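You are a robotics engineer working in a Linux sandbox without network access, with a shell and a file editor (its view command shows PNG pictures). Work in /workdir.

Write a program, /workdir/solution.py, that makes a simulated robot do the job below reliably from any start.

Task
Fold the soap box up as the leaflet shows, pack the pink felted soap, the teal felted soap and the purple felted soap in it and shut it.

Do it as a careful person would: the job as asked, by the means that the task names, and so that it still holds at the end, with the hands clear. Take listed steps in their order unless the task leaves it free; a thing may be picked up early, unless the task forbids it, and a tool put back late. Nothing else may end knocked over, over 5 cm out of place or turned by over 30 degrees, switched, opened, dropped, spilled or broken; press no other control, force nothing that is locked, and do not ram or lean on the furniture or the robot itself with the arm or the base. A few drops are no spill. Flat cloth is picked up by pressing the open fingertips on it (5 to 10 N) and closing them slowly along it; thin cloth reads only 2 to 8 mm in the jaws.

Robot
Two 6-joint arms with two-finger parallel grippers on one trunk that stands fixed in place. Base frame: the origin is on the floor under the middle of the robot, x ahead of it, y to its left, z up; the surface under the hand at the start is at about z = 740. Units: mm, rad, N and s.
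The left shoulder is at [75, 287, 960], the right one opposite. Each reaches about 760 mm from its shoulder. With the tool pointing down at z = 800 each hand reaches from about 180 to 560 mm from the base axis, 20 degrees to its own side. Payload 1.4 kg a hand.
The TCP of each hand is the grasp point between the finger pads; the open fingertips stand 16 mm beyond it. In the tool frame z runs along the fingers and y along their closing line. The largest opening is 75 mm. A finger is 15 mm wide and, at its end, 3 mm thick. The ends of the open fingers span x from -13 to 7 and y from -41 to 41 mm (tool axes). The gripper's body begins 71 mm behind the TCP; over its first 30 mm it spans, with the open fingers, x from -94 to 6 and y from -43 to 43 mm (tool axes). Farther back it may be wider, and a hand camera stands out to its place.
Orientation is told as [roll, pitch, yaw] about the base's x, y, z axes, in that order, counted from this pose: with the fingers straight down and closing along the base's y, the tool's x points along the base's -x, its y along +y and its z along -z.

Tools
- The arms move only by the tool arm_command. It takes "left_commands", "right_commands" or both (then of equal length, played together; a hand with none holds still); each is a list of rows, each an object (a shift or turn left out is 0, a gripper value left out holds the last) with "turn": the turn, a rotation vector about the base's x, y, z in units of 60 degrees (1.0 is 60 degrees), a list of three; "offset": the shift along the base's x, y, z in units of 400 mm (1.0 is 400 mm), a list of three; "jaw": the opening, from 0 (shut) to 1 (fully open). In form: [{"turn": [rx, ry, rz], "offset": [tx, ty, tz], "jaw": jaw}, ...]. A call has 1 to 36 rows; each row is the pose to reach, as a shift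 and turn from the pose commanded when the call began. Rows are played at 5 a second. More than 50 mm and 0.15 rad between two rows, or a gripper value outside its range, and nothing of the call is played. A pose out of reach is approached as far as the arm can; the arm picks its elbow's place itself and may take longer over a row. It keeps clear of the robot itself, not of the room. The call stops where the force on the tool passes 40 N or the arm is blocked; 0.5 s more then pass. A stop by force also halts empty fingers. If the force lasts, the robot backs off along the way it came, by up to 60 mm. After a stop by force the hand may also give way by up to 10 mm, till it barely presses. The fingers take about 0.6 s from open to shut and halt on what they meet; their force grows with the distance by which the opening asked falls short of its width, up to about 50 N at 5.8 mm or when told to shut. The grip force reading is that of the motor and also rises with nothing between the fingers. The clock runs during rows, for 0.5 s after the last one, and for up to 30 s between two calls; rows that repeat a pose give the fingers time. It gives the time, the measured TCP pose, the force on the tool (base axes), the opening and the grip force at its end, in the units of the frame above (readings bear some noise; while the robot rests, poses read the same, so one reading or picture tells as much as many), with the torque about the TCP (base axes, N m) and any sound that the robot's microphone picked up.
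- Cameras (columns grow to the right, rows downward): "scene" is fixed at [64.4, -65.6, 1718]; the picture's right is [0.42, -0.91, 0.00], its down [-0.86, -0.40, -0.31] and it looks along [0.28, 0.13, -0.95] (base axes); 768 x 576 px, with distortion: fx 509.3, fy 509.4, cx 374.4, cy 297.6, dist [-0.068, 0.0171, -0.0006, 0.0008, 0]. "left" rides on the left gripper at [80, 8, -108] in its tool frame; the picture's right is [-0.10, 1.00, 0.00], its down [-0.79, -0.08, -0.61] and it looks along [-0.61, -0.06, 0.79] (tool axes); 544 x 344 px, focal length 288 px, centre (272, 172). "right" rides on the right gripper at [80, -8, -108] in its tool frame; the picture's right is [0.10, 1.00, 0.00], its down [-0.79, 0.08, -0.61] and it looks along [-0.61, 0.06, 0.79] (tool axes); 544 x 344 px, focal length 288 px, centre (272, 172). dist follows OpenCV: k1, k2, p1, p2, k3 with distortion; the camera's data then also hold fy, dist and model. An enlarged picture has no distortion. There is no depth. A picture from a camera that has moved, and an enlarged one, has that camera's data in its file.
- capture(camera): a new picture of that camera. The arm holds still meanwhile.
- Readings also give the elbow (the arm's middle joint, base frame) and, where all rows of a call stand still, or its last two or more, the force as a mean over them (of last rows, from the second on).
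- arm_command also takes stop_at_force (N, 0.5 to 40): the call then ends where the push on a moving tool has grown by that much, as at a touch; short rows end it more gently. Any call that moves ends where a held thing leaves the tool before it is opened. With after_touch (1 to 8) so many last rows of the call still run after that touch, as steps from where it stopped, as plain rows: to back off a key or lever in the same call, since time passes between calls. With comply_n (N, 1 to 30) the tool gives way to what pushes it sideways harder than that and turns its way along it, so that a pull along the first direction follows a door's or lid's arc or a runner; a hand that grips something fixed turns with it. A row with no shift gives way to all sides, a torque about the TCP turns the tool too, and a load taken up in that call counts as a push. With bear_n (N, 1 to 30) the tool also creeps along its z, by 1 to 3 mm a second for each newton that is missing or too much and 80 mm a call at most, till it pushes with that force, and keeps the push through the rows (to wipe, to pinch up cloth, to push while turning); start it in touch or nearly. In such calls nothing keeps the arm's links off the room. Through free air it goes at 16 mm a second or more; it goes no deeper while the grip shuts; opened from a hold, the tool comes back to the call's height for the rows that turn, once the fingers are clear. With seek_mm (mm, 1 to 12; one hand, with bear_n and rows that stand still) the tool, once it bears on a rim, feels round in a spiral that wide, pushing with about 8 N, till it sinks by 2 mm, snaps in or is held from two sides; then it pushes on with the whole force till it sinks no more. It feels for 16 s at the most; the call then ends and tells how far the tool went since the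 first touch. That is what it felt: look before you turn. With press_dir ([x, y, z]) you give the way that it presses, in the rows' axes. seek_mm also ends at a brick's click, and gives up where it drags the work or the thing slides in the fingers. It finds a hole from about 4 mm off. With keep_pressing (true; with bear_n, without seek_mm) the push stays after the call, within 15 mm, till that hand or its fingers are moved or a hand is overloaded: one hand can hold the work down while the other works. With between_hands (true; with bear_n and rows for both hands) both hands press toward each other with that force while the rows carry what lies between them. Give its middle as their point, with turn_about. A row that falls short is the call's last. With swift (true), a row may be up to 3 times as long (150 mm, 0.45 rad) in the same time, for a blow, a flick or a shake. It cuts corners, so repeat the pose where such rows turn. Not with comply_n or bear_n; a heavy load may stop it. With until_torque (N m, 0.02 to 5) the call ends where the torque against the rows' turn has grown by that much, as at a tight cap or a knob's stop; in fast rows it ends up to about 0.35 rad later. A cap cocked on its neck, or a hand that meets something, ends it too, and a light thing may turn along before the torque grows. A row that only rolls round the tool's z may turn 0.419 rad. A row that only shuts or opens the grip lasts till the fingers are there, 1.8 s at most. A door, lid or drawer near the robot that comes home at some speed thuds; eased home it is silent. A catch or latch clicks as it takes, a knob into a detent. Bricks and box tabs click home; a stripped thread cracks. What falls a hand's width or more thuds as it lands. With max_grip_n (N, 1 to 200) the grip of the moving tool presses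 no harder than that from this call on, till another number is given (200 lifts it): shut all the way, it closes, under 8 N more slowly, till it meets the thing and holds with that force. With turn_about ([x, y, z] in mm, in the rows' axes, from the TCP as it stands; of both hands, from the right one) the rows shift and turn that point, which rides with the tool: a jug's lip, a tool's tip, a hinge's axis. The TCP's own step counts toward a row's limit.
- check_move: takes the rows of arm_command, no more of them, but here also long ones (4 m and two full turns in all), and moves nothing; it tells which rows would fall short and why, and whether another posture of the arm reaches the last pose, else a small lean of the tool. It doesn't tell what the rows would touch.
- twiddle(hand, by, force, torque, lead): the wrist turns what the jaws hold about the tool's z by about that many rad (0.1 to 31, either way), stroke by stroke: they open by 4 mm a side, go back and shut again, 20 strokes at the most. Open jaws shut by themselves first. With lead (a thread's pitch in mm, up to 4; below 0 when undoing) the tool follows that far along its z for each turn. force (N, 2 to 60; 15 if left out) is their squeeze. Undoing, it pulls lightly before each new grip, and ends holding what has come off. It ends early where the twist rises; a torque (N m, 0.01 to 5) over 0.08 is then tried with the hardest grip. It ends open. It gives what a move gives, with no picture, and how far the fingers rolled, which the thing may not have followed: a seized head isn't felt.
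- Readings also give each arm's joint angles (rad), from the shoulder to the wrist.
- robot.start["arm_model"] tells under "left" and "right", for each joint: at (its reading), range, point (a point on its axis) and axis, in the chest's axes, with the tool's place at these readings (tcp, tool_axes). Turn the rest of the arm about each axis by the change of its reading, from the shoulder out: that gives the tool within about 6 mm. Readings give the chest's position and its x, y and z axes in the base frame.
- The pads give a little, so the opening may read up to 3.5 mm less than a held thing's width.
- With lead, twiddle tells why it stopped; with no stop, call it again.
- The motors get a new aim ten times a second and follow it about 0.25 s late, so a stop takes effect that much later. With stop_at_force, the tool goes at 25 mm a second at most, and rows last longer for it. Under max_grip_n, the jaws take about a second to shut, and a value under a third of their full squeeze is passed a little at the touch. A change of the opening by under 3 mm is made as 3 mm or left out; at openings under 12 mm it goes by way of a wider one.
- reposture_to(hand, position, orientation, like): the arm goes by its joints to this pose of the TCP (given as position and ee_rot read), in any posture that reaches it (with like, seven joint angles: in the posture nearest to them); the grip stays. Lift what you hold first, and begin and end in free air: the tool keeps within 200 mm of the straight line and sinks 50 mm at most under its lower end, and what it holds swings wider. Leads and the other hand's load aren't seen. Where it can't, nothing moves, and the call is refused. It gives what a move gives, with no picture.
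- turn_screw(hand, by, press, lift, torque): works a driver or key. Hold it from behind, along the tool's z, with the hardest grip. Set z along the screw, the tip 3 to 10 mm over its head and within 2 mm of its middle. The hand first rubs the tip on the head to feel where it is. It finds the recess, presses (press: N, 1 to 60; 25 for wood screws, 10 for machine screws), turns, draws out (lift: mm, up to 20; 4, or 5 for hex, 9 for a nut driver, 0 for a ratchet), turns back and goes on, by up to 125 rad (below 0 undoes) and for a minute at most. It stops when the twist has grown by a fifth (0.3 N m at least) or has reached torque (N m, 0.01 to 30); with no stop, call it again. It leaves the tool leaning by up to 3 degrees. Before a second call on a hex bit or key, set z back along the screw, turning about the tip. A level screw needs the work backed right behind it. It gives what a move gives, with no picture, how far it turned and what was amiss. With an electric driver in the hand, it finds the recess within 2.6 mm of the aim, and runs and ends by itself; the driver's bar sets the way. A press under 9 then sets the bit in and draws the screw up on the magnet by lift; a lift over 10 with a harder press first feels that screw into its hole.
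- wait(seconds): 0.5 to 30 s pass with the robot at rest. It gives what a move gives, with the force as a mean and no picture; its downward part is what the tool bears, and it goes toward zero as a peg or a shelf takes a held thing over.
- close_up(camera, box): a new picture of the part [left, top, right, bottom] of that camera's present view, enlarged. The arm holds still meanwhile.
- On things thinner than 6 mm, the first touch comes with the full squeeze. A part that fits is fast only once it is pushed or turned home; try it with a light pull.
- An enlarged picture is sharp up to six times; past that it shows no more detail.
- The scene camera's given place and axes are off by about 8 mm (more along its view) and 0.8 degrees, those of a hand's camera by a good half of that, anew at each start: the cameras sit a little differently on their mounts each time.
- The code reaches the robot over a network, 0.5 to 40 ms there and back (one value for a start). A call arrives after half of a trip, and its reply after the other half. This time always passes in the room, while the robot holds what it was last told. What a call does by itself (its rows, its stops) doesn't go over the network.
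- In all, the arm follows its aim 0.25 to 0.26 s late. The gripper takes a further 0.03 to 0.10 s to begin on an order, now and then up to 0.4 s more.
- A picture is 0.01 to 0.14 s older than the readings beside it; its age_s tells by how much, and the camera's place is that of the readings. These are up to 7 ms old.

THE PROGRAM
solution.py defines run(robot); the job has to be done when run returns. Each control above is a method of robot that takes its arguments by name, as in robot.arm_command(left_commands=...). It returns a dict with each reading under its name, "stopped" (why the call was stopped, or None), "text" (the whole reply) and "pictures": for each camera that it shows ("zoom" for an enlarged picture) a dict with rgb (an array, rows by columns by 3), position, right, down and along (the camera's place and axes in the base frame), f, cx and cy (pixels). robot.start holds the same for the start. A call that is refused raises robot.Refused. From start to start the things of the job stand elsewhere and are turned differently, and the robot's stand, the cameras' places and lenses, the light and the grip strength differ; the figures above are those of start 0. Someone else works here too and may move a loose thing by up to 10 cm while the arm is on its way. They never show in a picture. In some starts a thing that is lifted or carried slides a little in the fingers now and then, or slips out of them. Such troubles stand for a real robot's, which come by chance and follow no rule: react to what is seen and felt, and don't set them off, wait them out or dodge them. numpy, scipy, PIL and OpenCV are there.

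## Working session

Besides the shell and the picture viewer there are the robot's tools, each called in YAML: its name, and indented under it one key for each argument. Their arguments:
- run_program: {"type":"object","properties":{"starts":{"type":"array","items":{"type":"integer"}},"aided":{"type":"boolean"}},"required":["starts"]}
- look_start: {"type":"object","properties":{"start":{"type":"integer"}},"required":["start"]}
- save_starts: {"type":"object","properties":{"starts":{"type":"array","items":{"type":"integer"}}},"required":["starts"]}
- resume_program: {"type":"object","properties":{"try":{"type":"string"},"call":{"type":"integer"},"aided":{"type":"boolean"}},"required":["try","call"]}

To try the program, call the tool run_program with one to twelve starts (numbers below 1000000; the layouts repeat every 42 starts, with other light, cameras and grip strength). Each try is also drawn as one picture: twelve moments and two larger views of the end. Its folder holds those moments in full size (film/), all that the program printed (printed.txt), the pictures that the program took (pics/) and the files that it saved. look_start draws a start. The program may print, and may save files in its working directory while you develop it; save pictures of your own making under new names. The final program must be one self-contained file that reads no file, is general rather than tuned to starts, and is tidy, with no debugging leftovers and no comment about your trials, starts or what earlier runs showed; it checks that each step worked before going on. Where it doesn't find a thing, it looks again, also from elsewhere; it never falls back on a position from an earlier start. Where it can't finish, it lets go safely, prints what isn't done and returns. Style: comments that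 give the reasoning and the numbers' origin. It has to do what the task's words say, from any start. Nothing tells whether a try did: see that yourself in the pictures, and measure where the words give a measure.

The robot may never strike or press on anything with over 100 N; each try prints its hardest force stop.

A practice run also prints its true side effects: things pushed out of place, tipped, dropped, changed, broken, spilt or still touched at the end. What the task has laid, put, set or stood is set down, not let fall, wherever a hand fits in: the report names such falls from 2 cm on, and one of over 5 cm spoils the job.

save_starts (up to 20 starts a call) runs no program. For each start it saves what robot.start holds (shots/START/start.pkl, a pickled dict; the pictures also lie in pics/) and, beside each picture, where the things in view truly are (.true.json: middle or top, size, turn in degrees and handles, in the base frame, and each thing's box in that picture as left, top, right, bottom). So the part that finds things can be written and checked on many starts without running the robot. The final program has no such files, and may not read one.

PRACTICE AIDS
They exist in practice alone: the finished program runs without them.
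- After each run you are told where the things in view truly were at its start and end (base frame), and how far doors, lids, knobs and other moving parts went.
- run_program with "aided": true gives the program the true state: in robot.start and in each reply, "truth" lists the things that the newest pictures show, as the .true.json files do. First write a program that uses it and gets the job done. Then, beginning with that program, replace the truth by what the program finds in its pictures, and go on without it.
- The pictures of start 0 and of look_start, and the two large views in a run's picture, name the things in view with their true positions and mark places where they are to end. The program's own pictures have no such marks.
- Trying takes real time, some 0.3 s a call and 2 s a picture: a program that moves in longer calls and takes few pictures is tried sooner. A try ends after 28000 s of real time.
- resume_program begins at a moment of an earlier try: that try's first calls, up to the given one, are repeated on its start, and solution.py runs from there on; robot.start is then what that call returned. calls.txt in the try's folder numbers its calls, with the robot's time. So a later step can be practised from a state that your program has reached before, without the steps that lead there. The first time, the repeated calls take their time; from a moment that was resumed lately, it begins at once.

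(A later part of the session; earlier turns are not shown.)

```bash
cd /workdir && cat src/e_plan.py src/h_run.py
```

```text
# ---------------------------------------------------------------- choosing the arms' places

ENOUGH = 12
# The x at which the bench begins, once it has been seen.
BENCH = {"edge": 0}
Plan = namedtuple("Plan", "margin hand site partners")


def ease(hand, poses, obstacles, opening=75, floor=0):
    """How well an arm can take these poses: the least of its margins, each scaled to millimetres."""
    joints = [pose.joints(hand) for pose in poses]
    if min(map(joint_room, joints)) < 0:
        return -1000, None
    margins, shapes = [], []
    for pose, q in zip(poses, joints):
        loaded, s = pose.command(hand), arm_spheres(hand, q, opening)
        # A straight elbow (its reading under 0.4) has neither reach nor stiffness to spare.
        margins += [200 * (min(joint_room(loaded), joint_room(q), q[2] - 0.4) - 0.03),
                    body_room(arm_spheres(hand, loaded, opening) if pose.force.any() else s),
                    (s[:-8, 2] - s[:-8, 3]).min() - TABLE - floor, gap(s[:-8], obstacles)]
        if pose.force[2] < -8:
            margins.append(pose.x[0] - BENCH["edge"] - 8)
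        shapes.append(s)
    return min(margins), shapes


def choose(options, poses, obstacles, opening=75, partners=(), floor=0):
    """The best of the options (cost, hand, site), judged by the `poses` that a site asks for.

    All of the hand but its fingers has to stay `floor` mm above the table.
    """
    best, top = Plan(-1000, None, None, ()), -1000
    for cost, hand, site in sorted(options, key=lambda option: option[0]):
        if ENOUGH - cost <= top:
            break
        margin, shapes = ease(hand, poses(site), obstacles, opening, floor)
        helpers = []
        for partner in partners:
            if margin - cost > max(top, -30):
                room, press = partner.beside(shapes)
                margin = min(margin, room)
                helpers.append(press)
        if len(helpers) == len(partners) and min(margin, ENOUGH) - cost > top:
            best, top = Plan(margin, hand, site, helpers), min(margin, ENOUGH) - cost
    return best


def feasible(plan, what):
    log('plan', what, plan.margin, plan.hand, *map(brief, (plan.site, *plan.partners)))  #D
    if plan.margin < -6:
        raise Mishap("the arms have no room for " + what)
    return plan


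def viewpoints(rig, hand, target):
    """Poses that show a place to the hand's camera from 300 mm, in the order of the wrist's roll."""
    obstacles, found = rig.obstacles(hand), []
    for tilt, way, spin in np.random.default_rng(0).uniform(0, [40, 360, 360], (700, 3)):
        R = aim(level(way) * sin(tilt) - EZ * cos(tilt), level(spin))
        sight = R @ [-0.61, 0, 0.79]
        pose = Pose(target - 300 * sight, R, (80, 0, -108))
        q = pose.joints(hand)
        if sight[2] < -0.75 and joint_room(q) > 0.15 and rig.clearance(hand, q, obstacles) > 40:
            found.append((q[5] * SIDE[hand], pose))
    return [pose for _, pose in sorted(found, key=lambda pair: pair[0])]


def lowest_corner(R):
    """A fingertip is 14 mm wide: of a leaning one, only a corner touches."""
    return -7 * np.sign(round(R[2, 0], 1))


class Press:
    """Fingertips that press down on a spot of the box. The hand tilts toward `away`; it closes along `spin`."""

    def __init__(self, spot, tilt, away, spin):
        self.spot, self.tilt, self.away, self.spin = spot, tilt, away, spin

    def axes(self, box):
        return box.R @ aim(-EZ * cos(self.tilt) - level(self.away) * sin(self.tilt), level(self.spin))

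    def pose(self, box, press=0, up=0, pull=0):
        R = self.axes(box)
        return Pose(box.world(self.spot) + EZ * up, R, (lowest_corner(R), 0, TIP), pull - EZ * press)


def presses(spots, tilts, aways):
    return [Press(*way) for way in itertools.product(spots, tilts, aways, range(0, 360, 30))]


class Clamp:
    """The fingers pinch a standing side wall at half its height, and hold it 2 degrees short of upright."""

    def __init__(self, hinge):
        self.hinge = hinge

    def pose(self, box, press=0, up=0):
        return self.hinge.tip(box, (-1, 26 + up), -2, 0, 0, (0, -press))


class Partner:
    """Ways for the other hand to press meanwhile; each is worked out only when it is asked for.

    Its fingers may touch only the panels in `touching`.
    """

    def __init__(self, hand, box, fixtures, ways, press, touching=(), during=slice(None)):
        self.hand, self.box, self.ways, self.press, self.during = hand, box, ways, press, during
        self.obstacles, self.known = np.vstack([fixtures, card_spheres(box)]), {}
        self.untouched = card_spheres(box, names=[name for name in NAMES if name not in touching])

    def beside(self, shapes):
        """The margin and the way that suit best beside the working arm."""
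        best, worker = (-1000, None), np.vstack(shapes[self.during])
        for way in self.ways:
            if way not in self.known:
                poses = [way.pose(self.box, self.press), way.pose(self.box, 0, 50)]
                margin, own = ease(self.hand, poses, self.obstacles, 0)
                if own:
                    margin = min(margin, gap(own[0][-8:], self.untouched) + ENOUGH)
                self.known[way] = margin, own
            margin, own = self.known[way]
            if margin > best[0]:
                best = max(best, (min(margin, gap(own[0], worker) - 10), way), key=lambda pair: pair[0])
                if best[0] >= ENOUGH:
                    break
        return best


def base_holder(hand, box, fixtures, floor=CARD):
    """The left hand holds the base at its back, leaning to the left; the right one the other way round."""
    s = -SIDE[hand]
    spots = [(u, 30 * s, floor) for u in (0, -35, 35)]
    return Partner(hand, box, fixtures, presses(spots, (30, 42, 18), (90 * s, 60 * s, 120 * s)), 18)


class Hinge:
    """Poses astride a crease whose parent lies on the table, `along` mm from the box's middle.

    Places and forces are told as (inward of the crease, up). The hand's top rolls inward, for prising
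    by `roll`; it may lean along the crease, and `flip` tells which finger is the inner one.
    """

    def __init__(self, name, along, flip, lean=0, roll=35):
        _, point, axis, _ = PANELS[name]
        self.name, self.along, self.flip, self.lean, self.roll = name, along, flip, lean, roll
        self.axis = vec(*axis, 0)
        self.out = np.cross(EZ, self.axis)
        self.origin = vec(*point, 0) + abs(self.axis) * along

    def end(self):
        """The panel that has the free edge, and that edge's distance from the crease in the flat blank."""
        steps = np.arange(0.25, 60, 0.5)
        line = (self.origin + steps[:, None] * self.out)[:, :2]
        return max(((n, steps[inside(PANELS[n][3], line)].max(initial=0) + 0.25) for n in NAMES), key=lambda e: e[1])

    def place(self, x):
        """Inward and up for a point in box coordinates."""
        return vec((self.origin - x) @ self.out, x[2])

    def edge(self, box):
        """How far out the free edge stands, and at what angle."""
        name, width = self.end
        inward, up = self.place(box.point(name, *(self.origin + self.out * width)[:2]))
        return -inward, np.degrees(np.arctan2(up - CARD / 2, -inward))

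    def tip(self, box, place, roll, opening=0, finger=-1, force=(0, 0), lean=None):
        """The inner (-1) or the outer (1) fingertip is at this place and pushes with this force."""
        R = box.R @ turn(self.axis, roll) @ turn(self.out, self.lean if lean is None else lean)
        R = R @ aim(-EZ, self.out * self.flip)
        return Pose(box.world(self.origin - self.out * place[0] + EZ * place[1]), R,
                    (lowest_corner(R), finger * self.flip * opening / 2, TIP),
                    EZ * force[1] - box.R @ self.out * force[0])

    def pose(self, box, inward, up, roll, opening, press=0, share=0, shove=0):
        """The inner fingertip is at this place; the outer one bears this `share` of the press."""
        pose = self.tip(box, (inward, up), roll, opening, -1, (shove, -press))
        aside = EY * self.flip * opening * share
        return Pose(pose.x + pose.R @ aside, pose.R, pose.at + aside, pose.force)

    def above(self, box):
        return self.pose(box, 30, 110, -3, 75)

    def felt(self, rig, hand, finger=-1):
        """Where a fingertip really is."""
        return self.place(rig.box.local(rig.pose(hand, (0, finger * self.flip * rig.opening(hand) / 2, TIP)).x))


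def hinges(name, hands, alongs=(0,), leans=(0, 15, -15, 28, -28), rolls=(35,)):
    return [(abs(lean) / 4 + abs(along - alongs[0]) / 20 + (35 - roll) / 2 + (flip < 0) / 2, hand,
             Hinge(name, along, flip, lean, roll))
            for hand, along, flip, lean, roll in itertools.product(hands, alongs, (1, -1), leans, rolls)]


def heading(angle):
    """Inward and up along a panel that has risen by this angle."""
    return vec(-cos(angle), sin(angle))


# ---------------------------------------------------------------- the job

ATTEMPTS = 5


def locate_box(rig):
    """Searches all the bench for the box, with the arms out of the way."""
    rig.park()
    try:
        return rig.observe(mm=25)
    except Mishap:
        spot = find_box(rig.look("scene"), rig.box)
    log('find_box', *spot)  #D
    if spot.quality < 0.5:
        raise Mishap("the box is not to be seen")
    rig.belief.put(Box(spot.xy, spot.yaw, rig.box.angles))
    rig.observe(mm=30, deg=6)


def calibrate(rig, hand):
    """Three looks at the blank, each with another roll of the wrist, tell the errors of an arm and its camera."""
    poses, views = viewpoints(rig, hand, rig.box.world([0, 0, 0])), []
    for share in (0.03, 0.5, 0.97):
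        rig.travel(hand, poses[int(share * len(poses))], jaw=75)
        views.append(rig.look(hand))
    rig.gains[hand], tips = white_balance(views), finger_tips(views)
    if tips is not None:
        rig.belief.learn_mount(views[0], tips)
    for view in views:
        view.balance(rig.gains[hand])
        view.correct(rig.belief.state)
        view.cover(view.arms)
    for view in views:
        belief, match = rig.belief.calibrated(view)
        rig.believe(belief)
        log(' calibrate', hand, match * 100, np.degrees(rig.belief.arm_errors(hand)[:6]), rig.belief.arm_errors(hand)[6:9], rig.box.xy, tips is None)  #D
        if match < 0.65:
            raise Mishap("the blank is not where it was")
        # The robot's head may hide a part of the bench from the scene camera.
        view.correct(belief.state)
        rig.bare |= bare_bench(view)
    rig.park(hand)


def find_fixtures(rig, view, margin=0):
    rig.bare |= bare_bench(view)
    leaflet, BENCH["edge"] = find_leaflet(view), bench_edge(view, bare_bench(view))
    log(' edge', BENCH["edge"], *leaflet)  #D
    if leaflet.quality > 0.6:
        rig.fixtures = leaflet_spheres(leaflet) + [0, 0, 0, margin]


def survey(rig):
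    """Finds the blank and the leaflet, and calibrates the arms."""
    rig.believe(Belief())
    rig.park()
    view = rig.look("scene")
    rig.gains["scene"] = white_balance([view])
    view.balance(rig.gains["scene"])
    blank = find_box(view, rig.box)
    if blank.quality < 0.5:
        raise Mishap("the blank is not to be seen")
    rig.belief.put(Box(blank.xy, blank.yaw))
    # An arm that is not yet calibrated may be 25 mm off.
    find_fixtures(rig, view, 15)
    rig.observe(mm=30, deg=6)
    for hand in HANDS:
        calibrate(rig, hand)
    found, total = agreement(rig.box, [rig.overview()])
    if found < 0.55 * total:
        raise Mishap("the blank has been moved")
    find_fixtures(rig, rig.look("scene"))


def back_off(rig):
    """Lets go of the card and takes both hands out of the way, as far as that can be done."""
    rig.holding.clear()
    for hand in HANDS:
        if rig.pose(hand).x[2] < TABLE + 230:
            with contextlib.suppress(Mishap, rig.robot.Refused):
                rig.move(hand, rig.pose(hand))
                draw_out(rig, hand, min(rig.opening(hand) + 16, 75), 45, 20)
    for hand in HANDS * 2:
        with contextlib.suppress(Mishap, rig.robot.Refused):
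            rig.park(hand)


def persist(rig, step, *arguments):
    """Does a step; after a mishap it backs off, finds the box again and goes on from what it sees."""
    for attempt in range(ATTEMPTS):
        try:
            if attempt and step is not survey:
                locate_box(rig)
            return step(rig, *arguments)
        except (Mishap, rig.robot.Refused) as mishap:
            reason = mishap
            log('MISHAP', rig.robot.n, str(mishap)[:200])  #D
            back_off(rig)
    raise GiveUp(reason)


STEPS = [("finding the blank", survey),
         ("the side walls", fold_sides),
         *((f"the {side} {end} ear", fold_ear, f"{side} {end} ear") for end in ("front", "back") for side in ("far", "near")),
         ("the front wall", fold_front),
         ("the back wall", fold_back),
         *((f"the {side} wing", fold_upright, side + " wing") for side in ("near", "far")),
         ("the flap", fold_flap),
         ("packing the soaps", pack),
         ("shutting the lid", shut)]


def run(robot):
    return dev_run(robot, globals())  #D
    rig = Rig(robot)
    for done, (_, *step) in enumerate(STEPS):
        try:
            persist(rig, *step)
        except GiveUp as reason:
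            print(f"Stopped because {reason}. Not done: {', '.join(name for name, *_ in STEPS[done:])}.")
            return
    back_off(rig)
    print("The box is folded, packed and shut.")
```

```bash
cd /workdir && sed -n 1,300p src/f_fold.py
```

```text
# ---------------------------------------------------------------- what all steps share

def hover(rig, hand, pose):
    """Brings one hand over its work and the other out of sight, and looks; not again if it has just done so."""
    goal = rig.goal[hand]
    if rig.fresh != hand or np.linalg.norm(goal.x - pose.x) > 25 or np.linalg.norm(rotvec(goal.R @ pose.R.T)) > 0.2:
        rig.park(OTHER[hand])
        rig.travel(hand, pose, jaw=75)
        rig.observe(hand)
        rig.fresh = hand


def draw_out(rig, hand, opening=None, back=30, up=25):
    """Opens the fingers, takes the load off the arm and draws them out."""
    rig.holding.pop(hand, None)
    if opening is not None:
        rig.grip(hand, opening)
    here = rig.pose(hand)
    ends = [here.withdrawn(back, up), here.withdrawn(back + up), here.withdrawn(0, back + up), here.withdrawn(back / 2, up / 2)]
    rig.move(hand, here, max(ends, key=lambda end: min(joint_room(end.joints(hand)), 0)), speed=15)


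def hold_down(rig, hand, way, press=18):
    """The blank weighs less than its creases push with: the other hand has to keep it on the table."""
    box = rig.box
    rig.travel(hand, way.pose(box, up=50), jaw=0)
    rig.move(hand, way.pose(box, up=8))
    rig.settle(hand)
    rig.move(hand, way.pose(box), way.pose(box, 4), way.pose(box, press), speed=5)
    rig.feel(hand)
    rig.holding[hand] = rig.goal[hand]


def pinch(rig, hand):
    """Shuts the fingers on the card, which then reads 2 mm thick."""
    if not 0.8 < rig.grip(hand, 0, rows=5) < 8:
        raise Mishap("the fingers have missed the card")


def clamp(rig, hand, way):
    """Comes down astride a side wall and pinches it. Packed soaps lie 26 mm from the wall."""
    rig.move(hand, way.pose(rig.box, up=35), jaw=28 if rig.seated else 44)
    rig.move(hand, way.pose(rig.box))
    rig.settle(hand, 1.5)
    pinch(rig, hand)


def between(low, high):
    return np.arange(low, high + 1, 3.0)


# ---------------------------------------------------------------- making room

def overhang(box):
    """The base and the lid may stand out 22 mm over the bench's edge: by how much they go beyond that."""
    return BENCH["edge"] - 22 - box.world([(-HALF, -HALF, 0), (-HALF, HALF, 0), (-82, 297, 0)])[:, 0].min()


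def part_way(a, b, f):
    return Box(a.xy + (b.xy - a.xy) * f, a.yaw + (b.yaw - a.yaw) * f, a.angles)


def drag(rig, target, side):
    """Pinches a side wall and draws the box along by it, 3 mm lifted."""
    def poses(way):
        return [way.pose(box, up=up) for box in (rig.box, target) for up in (0, 80)]

    options = [(cost, hand, Clamp(hinge)) for cost, hand, hinge in hinges(side, HANDS, (0, -30, 30))]
    obstacles = np.vstack([rig.fixtures, card_spheres(rig.box, side), card_spheres(target, side)])
    _, hand, way, _ = feasible(choose(options, poses, obstacles, 44), "moving the box")
    hover(rig, hand, way.pose(rig.box, up=90))
    box = rig.box
    clamp(rig, hand, way)
    rig.move(hand, *(way.pose(part_way(box, target, f), up=3) for f in np.linspace(0, 1, 5)), speed=8, rate=2)
    rig.settle(hand, 1.5)
    rig.move(hand, way.pose(target))
    rig.belief.put(target)
    rig.unsure[side,] = between(54, 99)
    draw_out(rig, hand, 28 if rig.seated else 44, 0, 80)


def slide(rig, target):
    """Presses on the flat blank and slides it: that takes 0.37 of the press, and fingers hold on it up to 0.5."""
    def poses(way):
        pull = 3.7 * unit([*(target.xy - rig.box.xy), 0])
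        return [way.pose(rig.box, up=110), way.pose(rig.box, 10, 0, pull), way.pose(target, 10, 0, pull)]

    options = [(way.tilt / 4, hand, way) for hand in HANDS
               for way in presses([(0, 0, CARD), (-45, 0, CARD), (0, 215, CARD)], (0, 14, 28), range(90, 271, 45))]
    _, hand, way, _ = feasible(choose(options, poses, np.vstack([rig.fixtures, card_spheres(rig.box)]), 0), "moving the blank")
    hover(rig, hand, poses(way)[0])
    hold_down(rig, hand, way, 10)
    rig.move(hand, *poses(way)[1:], way.pose(target, 10), speed=6)
    moved = rig.pose(hand, rig.goal[hand].at).x - way.pose(rig.box).x
    rig.belief.put(Box(rig.box.xy + moved[:2], rig.box.yaw, rig.box.angles))
    draw_out(rig, hand, back=40)


def best_place(rig, margin, top, yaws):
    """A free place that the box can be slid to and whose margin is better than `top`, or None."""
    box, room = rig.box, free_bench(rig.look("scene"), rig.box, rig.bare)
    least, best, tried = min(room(card_points(box)).min() - 4, 20), None, []
    # Both arms work best on a box that lies square, a little to the left.
    scale = vec(1, 1.6, 0.3)
    for p in sorted(itertools.product(range(310, 530, 15), range(20, 290, 15), yaws),
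                    key=lambda p: np.linalg.norm((vec(*p) - [385, 125, -4]) / scale)):
        place = Box(p[:2], p[2], box.angles)
        # The neighbours of a bad place are no better.
        if overhang(place) > 0 or any(np.linalg.norm((other - p) / scale) < min(-m, 26) for other, m in tried):
            continue
        if all(room(card_points(part_way(box, place, f))).min() >= (20 if f == 1 else least) for f in (1, 0.75, 0.5, 0.25)):
            tried.append((vec(*p), margin(place, rig.fixtures)))
            if tried[-1][1] > top + 3:
                best, top = place, tried[-1][1]
            if top > 6 or len(tried) > 70:
                break
    log('room', len(tried), top, least, best and (best.xy, best.yaw))  #D
    return best


def make_room(rig, margin):
    """Moves the box to a free place where the arms have room for a step, if it is not at such a place."""
    for _ in range(2):
        box, home = rig.box, rig.home
        sides = [side for side in ("near", "far") if box.angles[side] > 60]
        top = min(margin(box, rig.fixtures), 15 - overhang(box) if sides else 1)
        # Once there is a wall to take it by, the box is kept near the best place that has been found.
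        strayed = sides and (home is None or np.linalg.norm(box.xy - home.xy) > 35 or abs(box.yaw - home.yaw) > 9)
        if top > 0 and not strayed:
            return
        rig.park()
        rig.observe()
        box, best = rig.box, best_place(rig, margin, min(top, 0), range(-24, 25, 4) if sides else [box.yaw])
        if sides:
            rig.home = best or box
        if best is None or (np.linalg.norm(best.xy - box.xy) < 8 and abs(best.yaw - box.yaw) < 2):
            return
        drag(rig, best, sides[0]) if sides else slide(rig, best)
        rig.park()
        rig.observe(mm=25)


# ---------------------------------------------------------------- folding a panel up from the table

ALONGS = (dict.fromkeys(("near", "far"), (0, -30, 30, -60, 60)) | dict.fromkeys(("near wing", "far wing"), (215, 200, 235))
          | dict.fromkeys(("top", "flap"), (0, -15, 15)))


def prise(rig, hand, hinge):
    """One fingertip presses beside the crease; the other grips the free edge, and the hand rolls it up.

    Only friction lifts the edge. That takes a grip of 11 N, which the inner tip holds under a press of 22 N.
    The edge may slip off, so the crease is given time to set on the way: the next stroke reaches deeper.
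    """
    box = rig.box
    reach = hinge.edge(box)[0]
    wide, near = reach + 22, reach + 14
    rig.move(hand, hinge.pose(box, 15, 9, -3, wide), speed=10, jaw=wide)
    rig.settle(hand)
    rig.move(hand, *(hinge.pose(box, 15, 2.5, -3, wide, press, 0.3) for press in (0, 4)), speed=4)
    rig.feel(hand)
    rig.grip(hand, near, rows=2)
    rig.move(hand, hinge.pose(box, 11, 2.5, -3, near, 4, 0.3), hinge.pose(box, 11, 2.5, -3, near, 22, 0.2, 3), speed=5)
    rig.feel(hand)
    opening = rig.grip(hand, 0, 11, 5)
    out = ['%.0f' % (opening - reach)]  #D
    for roll in np.minimum((8, 14, 21, 28, 35), hinge.roll):
        if rig.opening(hand) < reach - 10:
            break
        rig.move(hand, hinge.pose(box, max(opening - reach - 1, 3), 2.5 + roll / 25, roll, opening, 22, 0, 3), rate=1.5, speed=8)
        rig.feel(hand)
        rig.wait(2.5)
        out.append('%.0fN,%.0f,%.0f' % (rig.reading[hand + "_gripper_force"], hinge.felt(rig, hand)[0], rig.opening(hand) - reach))  #D
    log('R', hinge.name, hand[0], hinge.flip, hinge.lean, *out)  #D
    rig.move(hand, rig.pose(hand, rig.goal[hand].at), speed=20, rate=10)
    rig.grip(hand, reach + 14)
    rig.move(hand, hinge.pose(box, 6, 8, 14, reach + 14), rate=5)
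    draw_out(rig, hand)


def stand_up(rig, hand, hinge):
    """Closes on a prised panel close to its crease, which stands it up; returns how high the tips then are."""
    box = rig.box
    opening = min(hinge.edge(box)[0] + 25, 75)
    rig.move(hand, hinge.pose(box, 10, 9, -5, opening), speed=10, jaw=opening)
    rig.settle(hand)
    rig.move(hand, hinge.pose(box, 9, 4, -5, opening, 2), speed=4)
    jaws = np.linspace(opening, 12, 8)[1:]
    rig.follow(hand, [hinge.pose(box, 3 + 6 * w / opening, 4 + 6 * (1 - w / opening), -5, w, 2) for w in jaws], jaws)
    pinch(rig, hand)
    return float(np.clip(hinge.felt(rig, hand)[1], 4, 40))


def bend(rig, hand, hinge, height, roll):
    """Rolls a pinched panel over its crease, holds it there and brings it back upright."""
    def at(angle, press=2.5):
        return hinge.pose(rig.box, height * sin(angle) + 1.4 * cos(angle), height * cos(angle), angle, 2.5, press)

    rig.move(hand, *map(at, np.linspace(0, roll, 4)), speed=8)
    rig.wait(4)
    rig.move(hand, at(roll / 2, 2), at(0, 1), rate=6)


def overbend(rig, hand, hinge):
    bend(rig, hand, hinge, stand_up(rig, hand, hinge), 38)
    draw_out(rig, hand, 56)


def flattening(hinge, box, goal):
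    """Where the inner tip stands, and the hand's roll for each opening as the outer tip takes a panel to `goal`.

    The outer tip creeps toward the crease on its way. Its friction then pushes down; the other way round,
    it would push the inner tip off its place.
    """
    width = hinge.end[1]
    inward = min(width + 4, 65 - hinge.edge(box)[0])
    tips = np.array([vec(0, CARD / 2) + width * np.interp(a, [72, 160], [0.8, 0.62]) * heading(a) + 1.5 * heading(a - 90)
                     for a in np.linspace(goal, 72, 30)]) - [inward, 4]
    widths, rolls = np.linalg.norm(tips, axis=1), np.degrees(np.arctan2(tips[:, 1], -tips[:, 0]))
    # The jaws take steps of 3 mm.
    jaws = np.linspace(75, widths[0], int((75 - widths[0]) / 3.05) + 1)
    return inward, jaws, np.interp(jaws, widths, rolls)


def flatten(rig, hand, hinge, goal):
    """One fingertip stands well inside the crease; the other, rolled up above it, draws the panel in and down."""
    box, press = rig.box, 22
    inward, jaws, rolls = flattening(hinge, box, goal)
    shares = np.linspace(0, 1, len(jaws)) ** 2
    poses = [hinge.pose(box, inward, 4, roll, w, press, share / 2, 1 + share) for w, roll, share in zip(jaws, rolls, shares)]
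    rig.move(hand, hinge.pose(box, inward, hinge.end[1] + 15, 4, 75), hinge.pose(box, inward, 9, 4, 75), speed=10)
    rig.settle(hand)
    rig.move(hand, *(hinge.pose(box, inward, 2.5, 4, 75, f) for f in (0, 4, press)), speed=4)
    rig.feel(hand)
    for pose in (rig.goal[hand].toward(poses[0], 0.5), poses[0]):
        rig.move(hand, pose, rate=3)
        rig.feel(hand)
    # The jaws are a row ahead of the arm.
    rig.follow(hand, poses[1:] + poses[-1:] * 3, np.r_[jaws, [jaws[-1]] * 2])
    rig.wait(10)
    truth(rig, f'flat {goal} {hinge.felt(rig, hand)} {hinge.felt(rig, hand, 1)}', hand)  #D
    rig.follow(hand, [pose.pushing(-EZ * 14) for pose in poses[::-1]], jaws[::-1])
    rig.move(hand, hinge.pose(box, inward, 5, 15, 75), jaw=75)
    draw_out(rig, hand)


def plan_stroke(box, fixtures, name, stroke):
    def poses(hinge):
        inward = hinge.end[1] + 4
        ends = {prise: [(10, 2, -3, 64, 22, 0.2, 3), (8, 4, hinge.roll, 56, 22, 0, 3)],
                overbend: [(10, 4, -5, 64, 3), (8, 8, 38, 0, 2.5)],
                flatten: [(inward, 2, 4, 75, 22), (inward, 4, 28, 75, 22, 0, 1), (inward, 4, 37, 42, 22, 0.2, 2)]}
        return [hinge.pose(box, *end) for end in ends[stroke]] + [hinge.above(box)]

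    # A leaning fingertip meets the flat card's edge with its corner and rides over it.
    options = hinges(name, HANDS, ALONGS[name], *(((0, 7, -7), (35, 27, 20)) if stroke is prise else ()))
    options = [(cost + 9 * bool(stroke is prise and hinge.lean), hand, hinge) for cost, hand, hinge in options]
    return choose(options, poses, np.vstack([fixtures, card_spheres(box, name)]))


def work_panel(rig, name, stroke, *arguments):
    """Looks, makes one stroke and looks at what it has done."""
    make_room(rig, lambda box, fixtures: plan_stroke(box, fixtures, name, stroke).margin)
    _, hand, hinge, _ = feasible(plan_stroke(rig.box, rig.fixtures, name, stroke), "the " + name)
    hover(rig, hand, hinge.above(rig.box))
    angle = rig.box.angles[name]
    rig.unsure[name,] = between(0, max(angle, 25) + 33 if stroke is prise else 105)
    for ear in (name + " front ear", name + " back ear"):
        # The ears of a flattened wall meet the card below and are bent outward.
        if ear in PANELS and stroke is flatten:
            rig.unsure[ear,] = between(-45, 9)
    stroke(rig, hand, hinge, *arguments)
    hover(rig, hand, hinge.above(rig.box))


def prise_up(rig, name, angle):
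    """Prises until the panel's edge stands high enough for a finger to get under it."""
    misses = 0
    while (before := rig.box.angles[name]) < angle - misses:
        if misses == 4:
            raise Mishap("the " + name + " panel does not come off the table")
        work_panel(rig, name, prise)
        misses += rig.box.angles[name] < before + 3


def fold_upright(rig, name):
    """Makes a side wall or a wing stay at a right angle. Under 65 degrees, flattening would meet it edge on."""
    # A wing has to lean in a little to find its way into the box; a wall must not.
    goals = [170, 165, 160] if "wing" in name else [165, 158, 152]
    for _ in range(6):
        if rig.box.angles[name] < 65:
            prise_up(rig, name, 25)
            work_panel(rig, name, overbend)
        elif rig.box.angles[name] < 86 and goals:
            work_panel(rig, name, flatten, goals.pop())
    if rig.box.angles[name] < 83:
        raise Mishap("the " + name + " panel does not stay up")
```

```bash
cd /workdir && sed -n 301,600p src/f_fold.py
```

```text
def fold_sides(rig):
    """The side wall that the arms can reach where the blank lies comes first; it is then the handle to move it by."""
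    def rank(side):
        return rig.box.angles[side] < 8, -min(plan_stroke(rig.box, rig.fixtures, side, prise).margin, 3)

    for side in sorted(("near", "far"), key=rank):
        fold_upright(rig, side)


# ---------------------------------------------------------------- the ears

class Sweep(Press):
    """Shut fingertips, 28 mm above the table, push an ear round at 40 mm from its crease."""

    def __init__(self, name, tilt, away, spin):
        self.far, self.back = 1 if "far" in name else -1, 1 if "back" in name else -1
        super().__init__(vec(HALF * self.far, 83.2 * self.back, 28), tilt, away, spin)

    def way(self, angle):
        return vec(-self.far * sin(angle), self.back * cos(angle), 0)

    def at(self, box, offset, force=np.zeros(3)):
        return Pose(box.world(self.spot + offset), self.axes(box), force=box.R @ force)

    def behind(self, box, angle, force=0, clear=0):
        """A hand that leans over the ear meets its upper edge, 19 mm above the tips."""
        normal = self.way(angle + 90)
        clear += 7 + max(level(self.away) @ normal, 0) * 19 * np.tan(np.radians(self.tilt))
        return self.at(box, self.way(angle) * 40 - normal * clear, normal * force)

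    def above(self, box, angle):
        return self.behind(box, angle, clear=14).shifted(EZ * 85)


def plan_ear(box, fixtures, name):
    hand, start = "right" if "front" in name else "left", box.angles[name]

    def poses(sweep):
        return [sweep.above(box, min(start, 0)), sweep.behind(box, start, clear=14), sweep.behind(box, 80, 1),
                sweep.behind(box, 160, 2), sweep.above(box, 60)]

    sweeps = [Sweep(name, *way) for way in itertools.product((10, 22, 34, 44), range(0, 360, 45), range(0, 360, 30))]
    # At the end the hand should lean away from the ear, and the fingers' straight edge should face it.
    options = [(s.tilt / 10 + max(level(s.away) @ s.way(240), 0) * s.tilt / 5 + 2 - 2 * s.axes(Box((0, 0), 0))[:, 0] @ s.way(240),
                hand, s) for s in sweeps if level(s.away)[1] * SIDE[hand] < 0.1]
    side, end = PANELS[name][0], SIDE[hand]
    clamps = [Clamp(Hinge(side, along * end, flip, lean * end * (1 if side == "near" else -1)))
              for along, lean, flip in itertools.product((35, 55, 15), (28, 40, 15), (1, -1))]
    return choose(options, poses, fixtures, 0, [Partner(OTHER[hand], box, fixtures, clamps, 10, [side])], 50)


def fold_ear(rig, name):
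    """Pushes an ear round. The other hand holds its wall: tilting inward, it would jam the ear on the card below."""
    # The front wall pushes its ears the last degrees; the back wall would jam on them.
    goal, enough = (152, 76) if "front" in name else (160, 84)
    for extra in (0, 8, 16):
        if rig.box.angles[name] > enough:
            return
        make_room(rig, lambda box, fixtures: plan_ear(box, fixtures, name).margin)
        _, hand, sweep, (holder,) = feasible(plan_ear(rig.box, rig.fixtures, name), "the " + name)
        hover(rig, hand, sweep.above(rig.box, min(rig.box.angles[name], 0)))
        box, other, start = rig.box, OTHER[hand], rig.box.angles[name]
        rig.unsure = {(PANELS[name][0],): between(60, 99), (name,): between(-45, 108)}
        rig.travel(other, holder.pose(box, up=50), jaw=44)
        clamp(rig, other, holder)
        rig.move(other, holder.pose(box, 10), speed=5)
        rig.holding[other] = rig.goal[other]
        rig.move(hand, sweep.above(box, start), jaw=0)
        rig.move(hand, sweep.behind(box, start, clear=16), speed=15)
        rig.settle(hand, 2)
        rig.move(hand, *(sweep.behind(box, a, max(a, 0) / 130) for a in np.linspace(start, goal + extra, 14)), speed=8)
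        rig.wait(6)
        truth(rig, f'swept {box.local(rig.pose(hand).x) - box.local(rig.goal[hand].x)}', hand)  #D
        rig.move(hand, *(sweep.behind(box, a) for a in (140, 110, 80, 60)), sweep.above(box, 60))
        rig.move(other, rig.pose(other))
        draw_out(rig, other, 30, 30, 30)
        hover(rig, hand, sweep.above(rig.box, 0))
    if rig.box.angles[name] < enough - 6:
        raise Mishap("the " + name + " does not stay in")


# ---------------------------------------------------------------- the front wall

FRONT = ("front", "top", "inner")
# How the three creases may stand: prised, pinched or carried, sprung back from the slots, or locked.
FRONT_STATES = ([(0, top, 0) for top in between(0, 45)] + [(front, 25, 16) for front in between(0, 72)]
                + [(front, *end) for front in between(39, 75) for end in ((32, 75), (55, 55))] + [(90, 90, 90)])
# The outer fingertip's height on the wall, the hand's roll outward and the opening, as the inner
# finger takes the inner wall over the top and down.
ROLL = [(30, 45, 45), (30, 30, 42), (30, 15, 39), (29, 5, 35), (25, 0, 28), (21, 0, 20), (20, 0, 13), (20, 0, 10)]


def carry_front(hinge, box, depth, count=20):
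    """The pinched inner wall stays upright while it draws the front wall up."""
    return [hinge.tip(box, vec(0, CARD / 2 + depth) + WALL * heading(a) + 7 * heading(a / 2 + 45), 0, 0, 0,
                      heading(a + 90) * min(a / 10, 3)) for a in np.linspace(0, 85, count)]


def on_front(hinge, box, height, roll, opening, force=(0, 0), outside=1.4):
    """The outer fingertip is on the standing front wall, or that far outside it."""
    return hinge.tip(box, (-outside, height), -roll, opening, 1, force)


def plan_front(box, fixtures):
    def poses(hinge):
        return ([hinge.above(box), *carry_front(hinge, box, 25, 3), on_front(hinge, box, 30, 55, 46, outside=88)]
                + [on_front(hinge, box, *stage, (5, -8)) for stage in ((32, 55, 46), ROLL[2], (8, 0, 10))])

    ridge = Partner("left", box.changed(dict.fromkeys(FRONT, 90)), fixtures,
                    presses([(66, -82, 53), (-66, -82, 53)], (33, 42, 22), (60, 90, 120, 30, 150)), 28, NAMES[1:], slice(-1, None))
    return choose(hinges("front", ["right"], leans=(24, -24, 32, -32, 15, -15)), poses, fixtures, 50,
                  [base_holder("left", box, fixtures), ridge], 22)


def raise_front(rig, hinge):
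    poses = carry_front(hinge, rig.box, max(stand_up(rig, "right", Hinge("top", 0, hinge.flip, hinge.lean)) - 8, 0))
    rig.move("right", *poses)
    rig.wait(5)
    truth(rig, 'carried', 'right')  #D
    rig.move("right", *poses[:10:-1], poses[11].pushing())
    draw_out(rig, "right", 30, 60, 0)


def roll_front(rig, hinge):
    """The outer finger pushes the wall up against the ears; the inner one comes over and closes on it."""
    box, down = rig.box, 3
    start = on_front(hinge, box, 30, 55, 46, outside=88)
    rig.travel("right", start.withdrawn(15, 15), jaw=46)
    rig.move("right", start, on_front(hinge, box, 31, 55, 46, outside=25), on_front(hinge, box, 32, 55, 46, (5, -3)), speed=8)
    for height, roll, opening in ROLL:
        for _ in range(3):
            pose = on_front(hinge, box, height, roll, opening, (6 if opening > 15 else 3, -down))
            rig.move("right", pose, jaw=opening, rate=3, speed=6)
            # The card lifts the hand; what it lifts it with is pushed back in the next move.
            enough = down == 19 or hinge.felt(rig, "right", 1)[1] < height + 7
            down = np.clip(-rig.push("right", pose.at)[2], 3, 19)
            if enough:
                break
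        truth(rig, f'roll {roll} {opening} {hinge.felt(rig, "right", 1)} {down:.0f}', 'right' if opening in (39, 20, 10) else None)  #D
    # Without the holder, a level push would slide the box away.
    here = rig.pose("right", pose.at)
    rig.move("right", here.pushing(-EZ * 5))


def lock_front(rig, ridge):
    """A press on the wall's top sets the tabs on their slots; they go in as the jaws ease."""
    draw_out(rig, "left", back=40)
    box, rig.heard = rig.box, ""
    rig.travel("left", ridge.pose(box, up=45))
    rig.move("left", ridge.pose(box, up=10))
    rig.settle("left")
    for press in (20, 28, 34):
        rig.move("left", ridge.pose(box, 2), ridge.pose(box, press), speed=4)
        truth(rig, f'ridge {press} {box.local(rig.pose("left").x)}', 'right')  #D
        for opening in (7, 12):
            rig.grip("right", opening)
            truth(rig, f'jaws {opening}', 'right')  #D
        if "click" in rig.heard:
            break
    draw_out(rig, "left", back=40)
    draw_out(rig, "right", 30, 60, 0)


def fold_front(rig):
    for _ in range(3):
        if rig.box.angles["front"] < 15:
            prise_up(rig, "top", 23)
        make_room(rig, lambda box, fixtures: plan_front(box, fixtures).margin)
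        _, hand, hinge, (holder, ridge) = feasible(plan_front(rig.box, rig.fixtures), "the front wall")
        hover(rig, hand, hinge.above(rig.box))
        if rig.box.angles["front"] > 82:
            return
        hold_down(rig, "left", holder)
        rig.unsure[FRONT] = FRONT_STATES
        if rig.box.angles["front"] < 25:
            raise_front(rig, hinge)
            rig.belief.angles |= dict(zip(FRONT, (40, 25, 16)))
        roll_front(rig, hinge)
        keep(rig, 'rolled')  #D
        rig.belief.angles |= dict.fromkeys(FRONT + ("near front ear", "far front ear", "near", "far"), 90)
        lock_front(rig, ridge)
        hover(rig, hand, hinge.above(rig.box))
        if rig.box.angles["front"] > 82:
            rig.belief.angles |= dict.fromkeys(FRONT, 90)
            return
    raise Mishap("the tabs do not stay in their slots")


# ---------------------------------------------------------------- the back wall and the lid

LID = 163.5
BACK = ("back", "lid")


def by_flap(hinge, box, depth, back, lid, roll, force=0):
    """The fingers pinch the flap `depth` mm from its crease, with the back wall and the lid at these angles."""
    place = vec(WALL + LID, CARD / 2) + WALL * heading(back) + LID * heading(back + lid) + depth * heading(90 + roll)
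    return hinge.tip(box, place, roll, 0, 0, heading(back + lid + 90) * force)


def lid_arc(hinge, box, depth, end, force, count):
    """From the table to `end`: the back wall's angle, the lid's and the hand's roll."""
    return [by_flap(hinge, box, depth, *angles, force * min(angles[0] / 20, 1))
            for angles in np.linspace((0, 0, 0), end, count)]


def plan_lift(box, fixtures, ends, bent, floor=CARD):
    """The left hand lifts the lid to the first of the `ends` that it can; the right one holds the box."""
    def poses(site):
        hinge, end = site
        return [hinge.above(box), by_flap(hinge, box, 10, 0, 0, bent), *lid_arc(hinge, box, 10, end, 1.2, 5)]

    options = [(cost + 3 * k, hand, (hinge, end)) for cost, hand, hinge in hinges("flap", ["left"])
               for k, end in enumerate(ends)]
    return choose(options, poses, fixtures, 30, [base_holder("right", box, fixtures, floor)])


def plan_back(box, fixtures):
    return plan_lift(box, fixtures, [(90, 22, 15), (88, 10, 10), (80, 10, 10)], 0)


def fold_back(rig):
    """Carries the back wall up by the lid's flap, to crease it, and lays the lid down again for its wings."""
    prise_up(rig, "flap", 22)
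    make_room(rig, lambda box, fixtures: plan_back(box, fixtures).margin)
    _, hand, (hinge, end), (holder,) = feasible(plan_back(rig.box, rig.fixtures), "the back wall")
    hover(rig, hand, hinge.above(rig.box))
    hold_down(rig, "right", holder)
    rig.unsure = {BACK: [(a, a / 2) for a in between(0, 24)], ("flap",): between(9, 84)}
    poses = lid_arc(hinge, rig.box, stand_up(rig, hand, hinge) - 1, end, 1.2, 30)
    rig.move(hand, *poses, speed=20)
    rig.wait(3)
    truth(rig, 'back up', 'scene')  #D
    if rig.opening(hand) < 0.8:
        raise Mishap("the flap has slipped from the fingers")
    rig.move(hand, *(pose.pushing(-0.3 * pose.force) for pose in poses[::-1]), speed=20)
    draw_out(rig, hand, 56)
    draw_out(rig, "right", back=40)
    hover(rig, hand, hinge.above(rig.box))


def plan_flap(box, fixtures, floor=CARD):
    # The hand rolls with the lid, so that the flap keeps its 72 degrees.
    return plan_lift(box, fixtures, [(back, back / 8, back * 9 / 8 - 18) for back in (75, 65, 55)], 40, floor)


def lid_height(box):
    return box.point("lid", 0, 297)[2]


def fold_flap(rig, floor=CARD):
    """Bends the flap in and lifts the lid by it, so that it stays high enough for a finger to get under it.

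    The flap is left at about 74 degrees: its spring against the front wall is what keeps the lid shut.
    """
    for _ in range(3):
        if lid_height(rig.box) > 28 and rig.box.angles["flap"] > 55:
            return
        prise_up(rig, "flap", 22)
        make_room(rig, room_to_finish)
        _, hand, (hinge, end), (holder,) = feasible(plan_flap(rig.box, rig.fixtures, floor), "the lid")
        hover(rig, hand, hinge.above(rig.box))
        hold_down(rig, "right", holder, 18 if floor < 5 else 10)
        rig.unsure = {BACK: [(a, lid) for a in between(0, 60) for lid in (a / 8, a / 2)], ("flap",): between(30, 90)}
        height = stand_up(rig, hand, hinge)
        bend(rig, hand, hinge, height, 40)
        rig.belief.angles["flap"] = 74
        poses = lid_arc(hinge, rig.box, height - 1, end, 0.8, 16)
        rig.move(hand, *poses, speed=20)
        rig.wait(6)
        truth(rig, 'lid up', 'scene')  #D
        rig.move(hand, *poses[:6:-1], poses[6].pushing(), speed=20)
        draw_out(rig, hand, 40, 50, 0)
        draw_out(rig, "right", back=40)
        rig.park()
        rig.observe()
    if lid_height(rig.box) < 18:
        raise Mishap("the lid does not stay off the table")
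```

```bash
cd /workdir && cat src/g_pack.py
```

```text
# ---------------------------------------------------------------- packing

# Places (u, v, yaw) that leave room for the fingers between the soaps, and for wings and flap round them.
SEATS = [(0, 49, 0), (35, -26, 90), (-35, -26, 90)]
# A soap's middle when it lies on the tray or in the box.
SOAP_Z = TABLE + 15


class Grasp:
    """Poses across a soap's short side. The hand leans along the soap; the fingers may roll a little across it."""

    def __init__(self, flip, lean, rolls, turned):
        self.flip, self.lean, self.rolls, self.turned = flip, lean, rolls, turned

    def pose(self, xy, yaw, roll, up):
        R = turn(EZ, yaw) @ turn(EX, roll) @ turn(EY, self.lean) @ aim(-EZ, EY * self.flip)
        return Pose([*xy, SOAP_Z + up], R, (0, 0, 10))

    def take(self, spot, up=0):
        return self.pose(spot.xy, spot.yaw, self.rolls[0], up)

    def put(self, box, seat, up=0):
        return self.pose(box.world([*seat[:2], 0])[:2], box.yaw + seat[2] + self.turned, self.rolls[1], up)


def plan_grasp(box, fixtures, spot, seat, hands=HANDS):
    """A grasp that suits where a soap lies and its seat, or the one of them that is given."""
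    def poses(grasp):
        return [pose for up in (0, 80) for pose in (spot and grasp.take(spot, up), seat and grasp.put(box, seat, up)) if pose]

    options = [(abs(lean) / 6 + (abs(a) + abs(b)) / 3 + 4 * (hand == "left"), hand, Grasp(flip, lean, (a, b), turned))
               for hand, flip, lean, a, b, turned in itertools.product(
                   hands, (1, -1), (0, 12, -12, 24, -24, 34, -34), (0, 8, -8), (0, 8, -8), (0, 180))]
    # The baskets on the bench are 50 mm high.
    return choose(options, poses, np.vstack([fixtures, card_spheres(box)]), 62, floor=48)


def locate_soap(rig, colour):
    """Looks for a soap with the scene camera, then with the hands' cameras over the bench."""
    rig.park()
    spot = find_soap(rig.look("scene"), colour, SOAP_Z)
    places = [(x, y) for y in (-200, -380, 0, 250) for x in (330, 560)]
    while spot.quality < 0.42 and places:
        x, y = places.pop(0)
        hand = HANDS[y <= 0]
        poses = viewpoints(rig, hand, vec(x, y, TABLE))
        if poses:
            rig.travel(hand, poses[len(poses) // 2])
            spot = find_soap(rig.look(hand), colour, SOAP_Z)
    if spot.quality < 0.42:
        raise Mishap("the " + colour + " soap is not to be seen")
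    return spot


def look_at_soap(rig, hand, colour, spot, z=SOAP_Z):
    """The soap as the hand's camera has it, with the yaw that is nearest to the expected one."""
    found = find_soap(rig.look(hand), colour, z, spot.xy)
    found = found._replace(yaw=spot.yaw + (found.yaw - spot.yaw + 90) % 180 - 90)
    log('  soap', colour, found.quality * 100, found.xy, found.yaw, 'expected', spot.xy, spot.yaw, [(t['centre'], t['yaw']) for n, t in rig.robot.new.items() if colour in n])  #D
    return found


def draw_nearer(rig, colour, spot):
    """The shut fingers hook a soap that is too far for a grasp: pressed from above, it would take the tray along."""
    way, out = turn(EZ, spot.yaw) @ EY, vec(*spot.xy - shoulder("right")[:2], 0)
    way = way * np.sign(way @ out) if abs(way @ unit(out)) > 0.8 else unit(out)

    def poses(site, at=spot):
        R = aim(way * sin(site[0]) - EZ * cos(site[0]), way * site[1])
        behind = Pose(vec(*at.xy, SOAP_Z - 1) + way * 38, R)
        # A grasp reaches 550 mm from the shoulder.
        return [behind.shifted(EZ * 60), behind.shifted(EZ * 24), behind, behind.shifted(way * min(525 - way @ out, -40))]

    options = [(tilt / 10, "right", (tilt, flip)) for tilt in (30, 37, 44, 51, 58) for flip in (1, -1)]
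    site = feasible(choose(options, poses, rig.fixtures, 0), "the " + colour + " soap").site
    rig.travel("right", poses(site)[0], jaw=0)
    found = look_at_soap(rig, "right", colour, spot)
    if found.quality < 0.3 or np.linalg.norm(found.xy - spot.xy) > 30:
        return
    for pose in poses(site, found)[1:]:
        rig.move("right", pose, speed=6)
        rig.settle("right", 1.5)
    rig.move("right", pose.shifted(way * 8 + EZ * 10), pose.shifted(way * 8 + EZ * 50))


def set_down(rig, hand, pose):
    rig.move(hand, pose.shifted(EZ * 10))
    rig.settle(hand, 1.5)
    rig.move(hand, pose.shifted(-EZ), speed=6)
    rig.grip(hand, 57)
    rig.move(hand, pose.shifted(EZ * 80), speed=15)


def move_soap(rig, colour, spot, seat):
    """Takes a soap to its seat; returns whether it is seen to lie there."""
    _, hand, grasp, _ = feasible(plan_grasp(rig.box, rig.fixtures, spot, seat), "the " + colour + " soap")
    rig.park(OTHER[hand])
    rig.travel(hand, grasp.take(spot, 80), jaw=66)
    found = look_at_soap(rig, hand, colour, spot)
    if found.quality < 0.35 or np.linalg.norm(found.xy - spot.xy) > 35 or abs(found.yaw - spot.yaw) > 25:
        return False
    rig.move(hand, grasp.take(found, 30))
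    rig.settle(hand, 1.5)
    rig.move(hand, grasp.take(found), speed=8)
    # Felt gives: at 20 N the soap reads 47 to 48 mm.
    if rig.pose(hand, (0, 0, 10)).x[2] > SOAP_Z + 7 or not 40 < rig.grip(hand, 0, 20, rows=6) < 56:
        draw_out(rig, hand, 66, 0, 70)
        return False
    try:
        rig.move(hand, grasp.take(found, 80))
        rig.travel(hand, grasp.put(rig.box, seat, 80), carrying=True)
        if rig.opening(hand) < 35:
            raise Mishap("the " + colour + " soap has slipped")
        rig.observe(hand)
        # The soap may have slid along the fingers.
        pose, here = grasp.put(rig.box, seat), rig.pose(hand, (0, 0, 10)).x
        held = look_at_soap(rig, hand, colour, Spot(0, here[:2], rig.box.yaw + seat[2]), here[2])
        length = turn(EZ, rig.box.yaw + seat[2]) @ EX
        slid = np.clip((held.xy - here[:2]) @ length[:2], -25, 25) * (held.quality > 0.3)
        set_down(rig, hand, pose.shifted(-length * slid))
    except Mishap:
        if 35 < rig.opening(hand) and rig.jaw[hand] == 0:
            rig.travel(hand, grasp.take(found, 80), carrying=True)
            set_down(rig, hand, grasp.take(found))
        raise
    placed = look_at_soap(rig, hand, colour, Spot(0, pose.x[:2], rig.box.yaw + seat[2]))
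    return placed.quality > 0.28 and np.linalg.norm(placed.xy - pose.x[:2]) < 13


def pack(rig):
    """Nearest first, which clears the tray for sliding the farther ones; one that lies askew in the box before all."""
    for _ in range(12):
        make_room(rig, room_to_finish)
        spots = {colour: locate_soap(rig, colour) for colour in SOAPS}
        in_box = {colour: abs(rig.box.local([*spot.xy, 0])[:2]).max() < 70 for colour, spot in spots.items()}
        rig.seated = {colour: seat for colour, seat in rig.seated.items() if in_box[colour]}
        loose = [colour for colour in SOAPS if colour not in rig.seated]
        if not loose:
            return
        colour = min(loose, key=lambda c: np.linalg.norm(spots[c].xy - shoulder("right")[:2]) - 1000 * in_box[c])
        spot, seat = spots[colour], next(seat for seat in SEATS if seat not in rig.seated.values())
        if spot.xy[0] > 520 and plan_grasp(rig.box, rig.fixtures, spot, None).margin < 6:
            draw_nearer(rig, colour, spot)
        elif not in_box[colour] and seat == SEATS[0] and plan_grasp(rig.box, rig.fixtures, spot, seat).margin < 6:
            # The right hand does not reach the back seat: the left one takes the soap on from the front.
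            move_soap(rig, colour, spot, SEATS[2])
        elif move_soap(rig, colour, spot, seat):
            rig.seated[colour] = seat
    raise Mishap("the soaps will not go in")


# ---------------------------------------------------------------- shutting

LID_STATES = ([(back, lid) for back in between(0, 90) for lid in (back / 8, back / 2, back)]
              + [(90, lid) for lid in between(12, 90)])


def lever(hinge, box, angle, force=0):
    """The shut fingers are behind the lid, which has swung by this angle; first the back wall turns, then the lid."""
    reach = np.interp(angle, [125, 160], [140, 65])
    place = vec(0, CARD / 2) + WALL * heading(min(angle, 90)) + reach * heading(angle) + 2.5 * heading(angle - 90)
    roll, lean = (np.interp(angle, [30, 90, 160], keys) for keys in ([-58, -40, -45], [-42, -28, -15]))
    return hinge.tip(box, place, roll, 0, 0, heading(angle + 90) * force * 140 / reach, lean + hinge.lean)


def behind(hinge, box, outside, up, press=0):
    """The shut fingers stand on the table this far behind the back wall, as a stop for the box."""
    return hinge.tip(box, (-outside, up), -18, 0, 0, (0, -press), hinge.lean - 10)


def on_lid(hinge, box, rise, back, roll, opening, force=(0, 0)):
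    """One fingertip is on the lid, `back` mm behind the flap; the lid rises to the front by this angle."""
    place = vec(2 * HALF, WALL + CARD / 2) + (LID - back) * heading(rise) + CARD / 2 * heading(rise + 90)
    return hinge.tip(box, place, roll, opening, -1, force)


def tucking(hinge, box, rise, force=3):
    """The other finger lies flat on the flap and holds it at 110 degrees, so that its edge clears the front wall."""
    return on_lid(hinge, box, rise, 52, rise - 20, 50, -force * heading(rise))


def plan_lever(box, fixtures):
    def poses(hinge):
        return ([lever(hinge, box, 8).withdrawn(30), *(lever(hinge, box, a, 1.2) for a in (8, 30, 60, 90, 125, 160)),
                 behind(hinge, box, 6, 1.5, 12)])

    return choose(hinges("back", ["left"], leans=(0, 10, -10, 20, -20, 32)), poses, fixtures, 0)


def plan_tuck(box, fixtures, back):
    def poses(hinge):
        return [on_lid(hinge, box, 20, 36, 0, 75).shifted(EZ * 50), tucking(hinge, box, 19), tucking(hinge, box, 9),
                on_lid(hinge, box, 0, 48, -1, 75, (0, -6))]

    other = [arm_spheres("left", pose.joints("left"), 0) for pose in (lever(back, box, 160), behind(back, box, 6, 1.5))]
    return choose(hinges("front", ["right"]), poses, np.vstack([fixtures, *other]), 70)


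def room_to_finish(box, fixtures):
    """The margin of a place for all that remains once the wings are up."""
    margin, _, back, _ = plan_lever(box, fixtures)
    if margin < -20:
        return margin
    return min(margin, plan_tuck(box, fixtures, back).margin, plan_flap(box, fixtures).margin,
               *(plan_grasp(box, fixtures, None, seat, ["right"]).margin - 4 for seat in SEATS[1:]))


def swing_lid(rig, hinge):
    """Pushes the lid over until it is 20 degrees short of shut; the wings go inside the walls on the way."""
    box = rig.box
    start = max(box.angles["back"] + box.angles["lid"] - 8, 1)
    first = lever(hinge, box, start)
    rig.travel("left", first.withdrawn(30), jaw=0)
    rig.unsure = {BACK: LID_STATES}
    rig.move("left", first)
    rig.move("left", *(lever(hinge, box, a, 1.2) for a in np.linspace(start, 160, int((160 - start) / 5) + 2)[1:]), speed=15)
    rig.belief.angles |= {"back": 90, "lid": 70}


def tuck_flap(rig, hinge, back):
    """The right hand takes the lid over and leads the flap in; the left one keeps the box from sliding."""
    box = rig.box
    rig.move("right", on_lid(hinge, box, 19, 36, 0, 75))
    rig.settle("right", 1.5)
    here = rig.pose("left")
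    rig.move("left", here, here.shifted(box.R @ [0, 10, 20]), behind(back, box, 20, 75), behind(back, box, 14, 10), speed=15)
    rig.settle("left")
    rig.move("left", *(behind(back, box, 6, 1.5, press) for press in (0, 4, 12)), speed=4)
    truth(rig, f'stop {hinge.felt(rig, "right")} {hinge.felt(rig, "right", 1)}', 'right')  #D
    keep(rig, 'stop')  #D
    rig.move("right", tucking(hinge, box, 19), jaw=50, speed=4)
    truth(rig, f'in {hinge.felt(rig, "right")} {hinge.felt(rig, "right", 1)}', 'right')  #D
    rig.move("right", *(tucking(hinge, box, rise) for rise in (16, 13, 10, 8)), speed=4)
    truth(rig, f'down {hinge.felt(rig, "right")} {hinge.felt(rig, "right", 1)}', 'right')  #D
    rig.move("right", tucking(hinge, box, 8, 0), speed=6)
    rig.move("right", on_lid(hinge, box, 7, 48, -2, 75), jaw=75, speed=3)
    rig.move("right", *(on_lid(hinge, box, 0, 48, -1, 75, (0, -press)) for press in (2, 6)), speed=4)
    truth(rig, f'home {hinge.felt(rig, "right")} {hinge.felt(rig, "right", 1)}', 'right')  #D
    rig.wait(3)
    rest = on_lid(hinge, box, 0, 48, -1, 75)
    rig.move("right", rest, rest.shifted(EZ * 35), speed=2)
    draw_out(rig, "left", back=40)


def is_shut(box):
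    return box.angles["back"] > 84 and box.angles["back"] + box.angles["lid"] > 176


def shut(rig):
    for _ in range(4):
        if is_shut(rig.box):
            return
        if lid_height(rig.box) < 18:
            fold_flap(rig, SOAP_SIZE[2] + 2)
        if rig.box.angles["back"] < 45:
            make_room(rig, room_to_finish)
        back = feasible(plan_lever(rig.box, rig.fixtures), "the lid").site
        hinge = feasible(plan_tuck(rig.box, rig.fixtures, back), "the flap").site
        rig.park("right")
        swing_lid(rig, back)
        rig.travel("right", on_lid(hinge, rig.box, 20, 36, 0, 75).shifted(EZ * 50), jaw=75)
        rig.unsure = {("lid",): between(30, 80)}
        rig.observe("right")
        rig.unsure = {BACK: LID_STATES}
        if rig.box.angles["lid"] < 58:
            raise Mishap("the wings have caught on the walls")
        tuck_flap(rig, hinge, back)
        rig.belief.angles["flap"] = 85
        hover(rig, "right", on_lid(hinge, rig.box, 20, 0, 0, 75).shifted(EZ * 50))
    if not is_shut(rig.box):
        raise Mishap("the lid does not stay shut")
```

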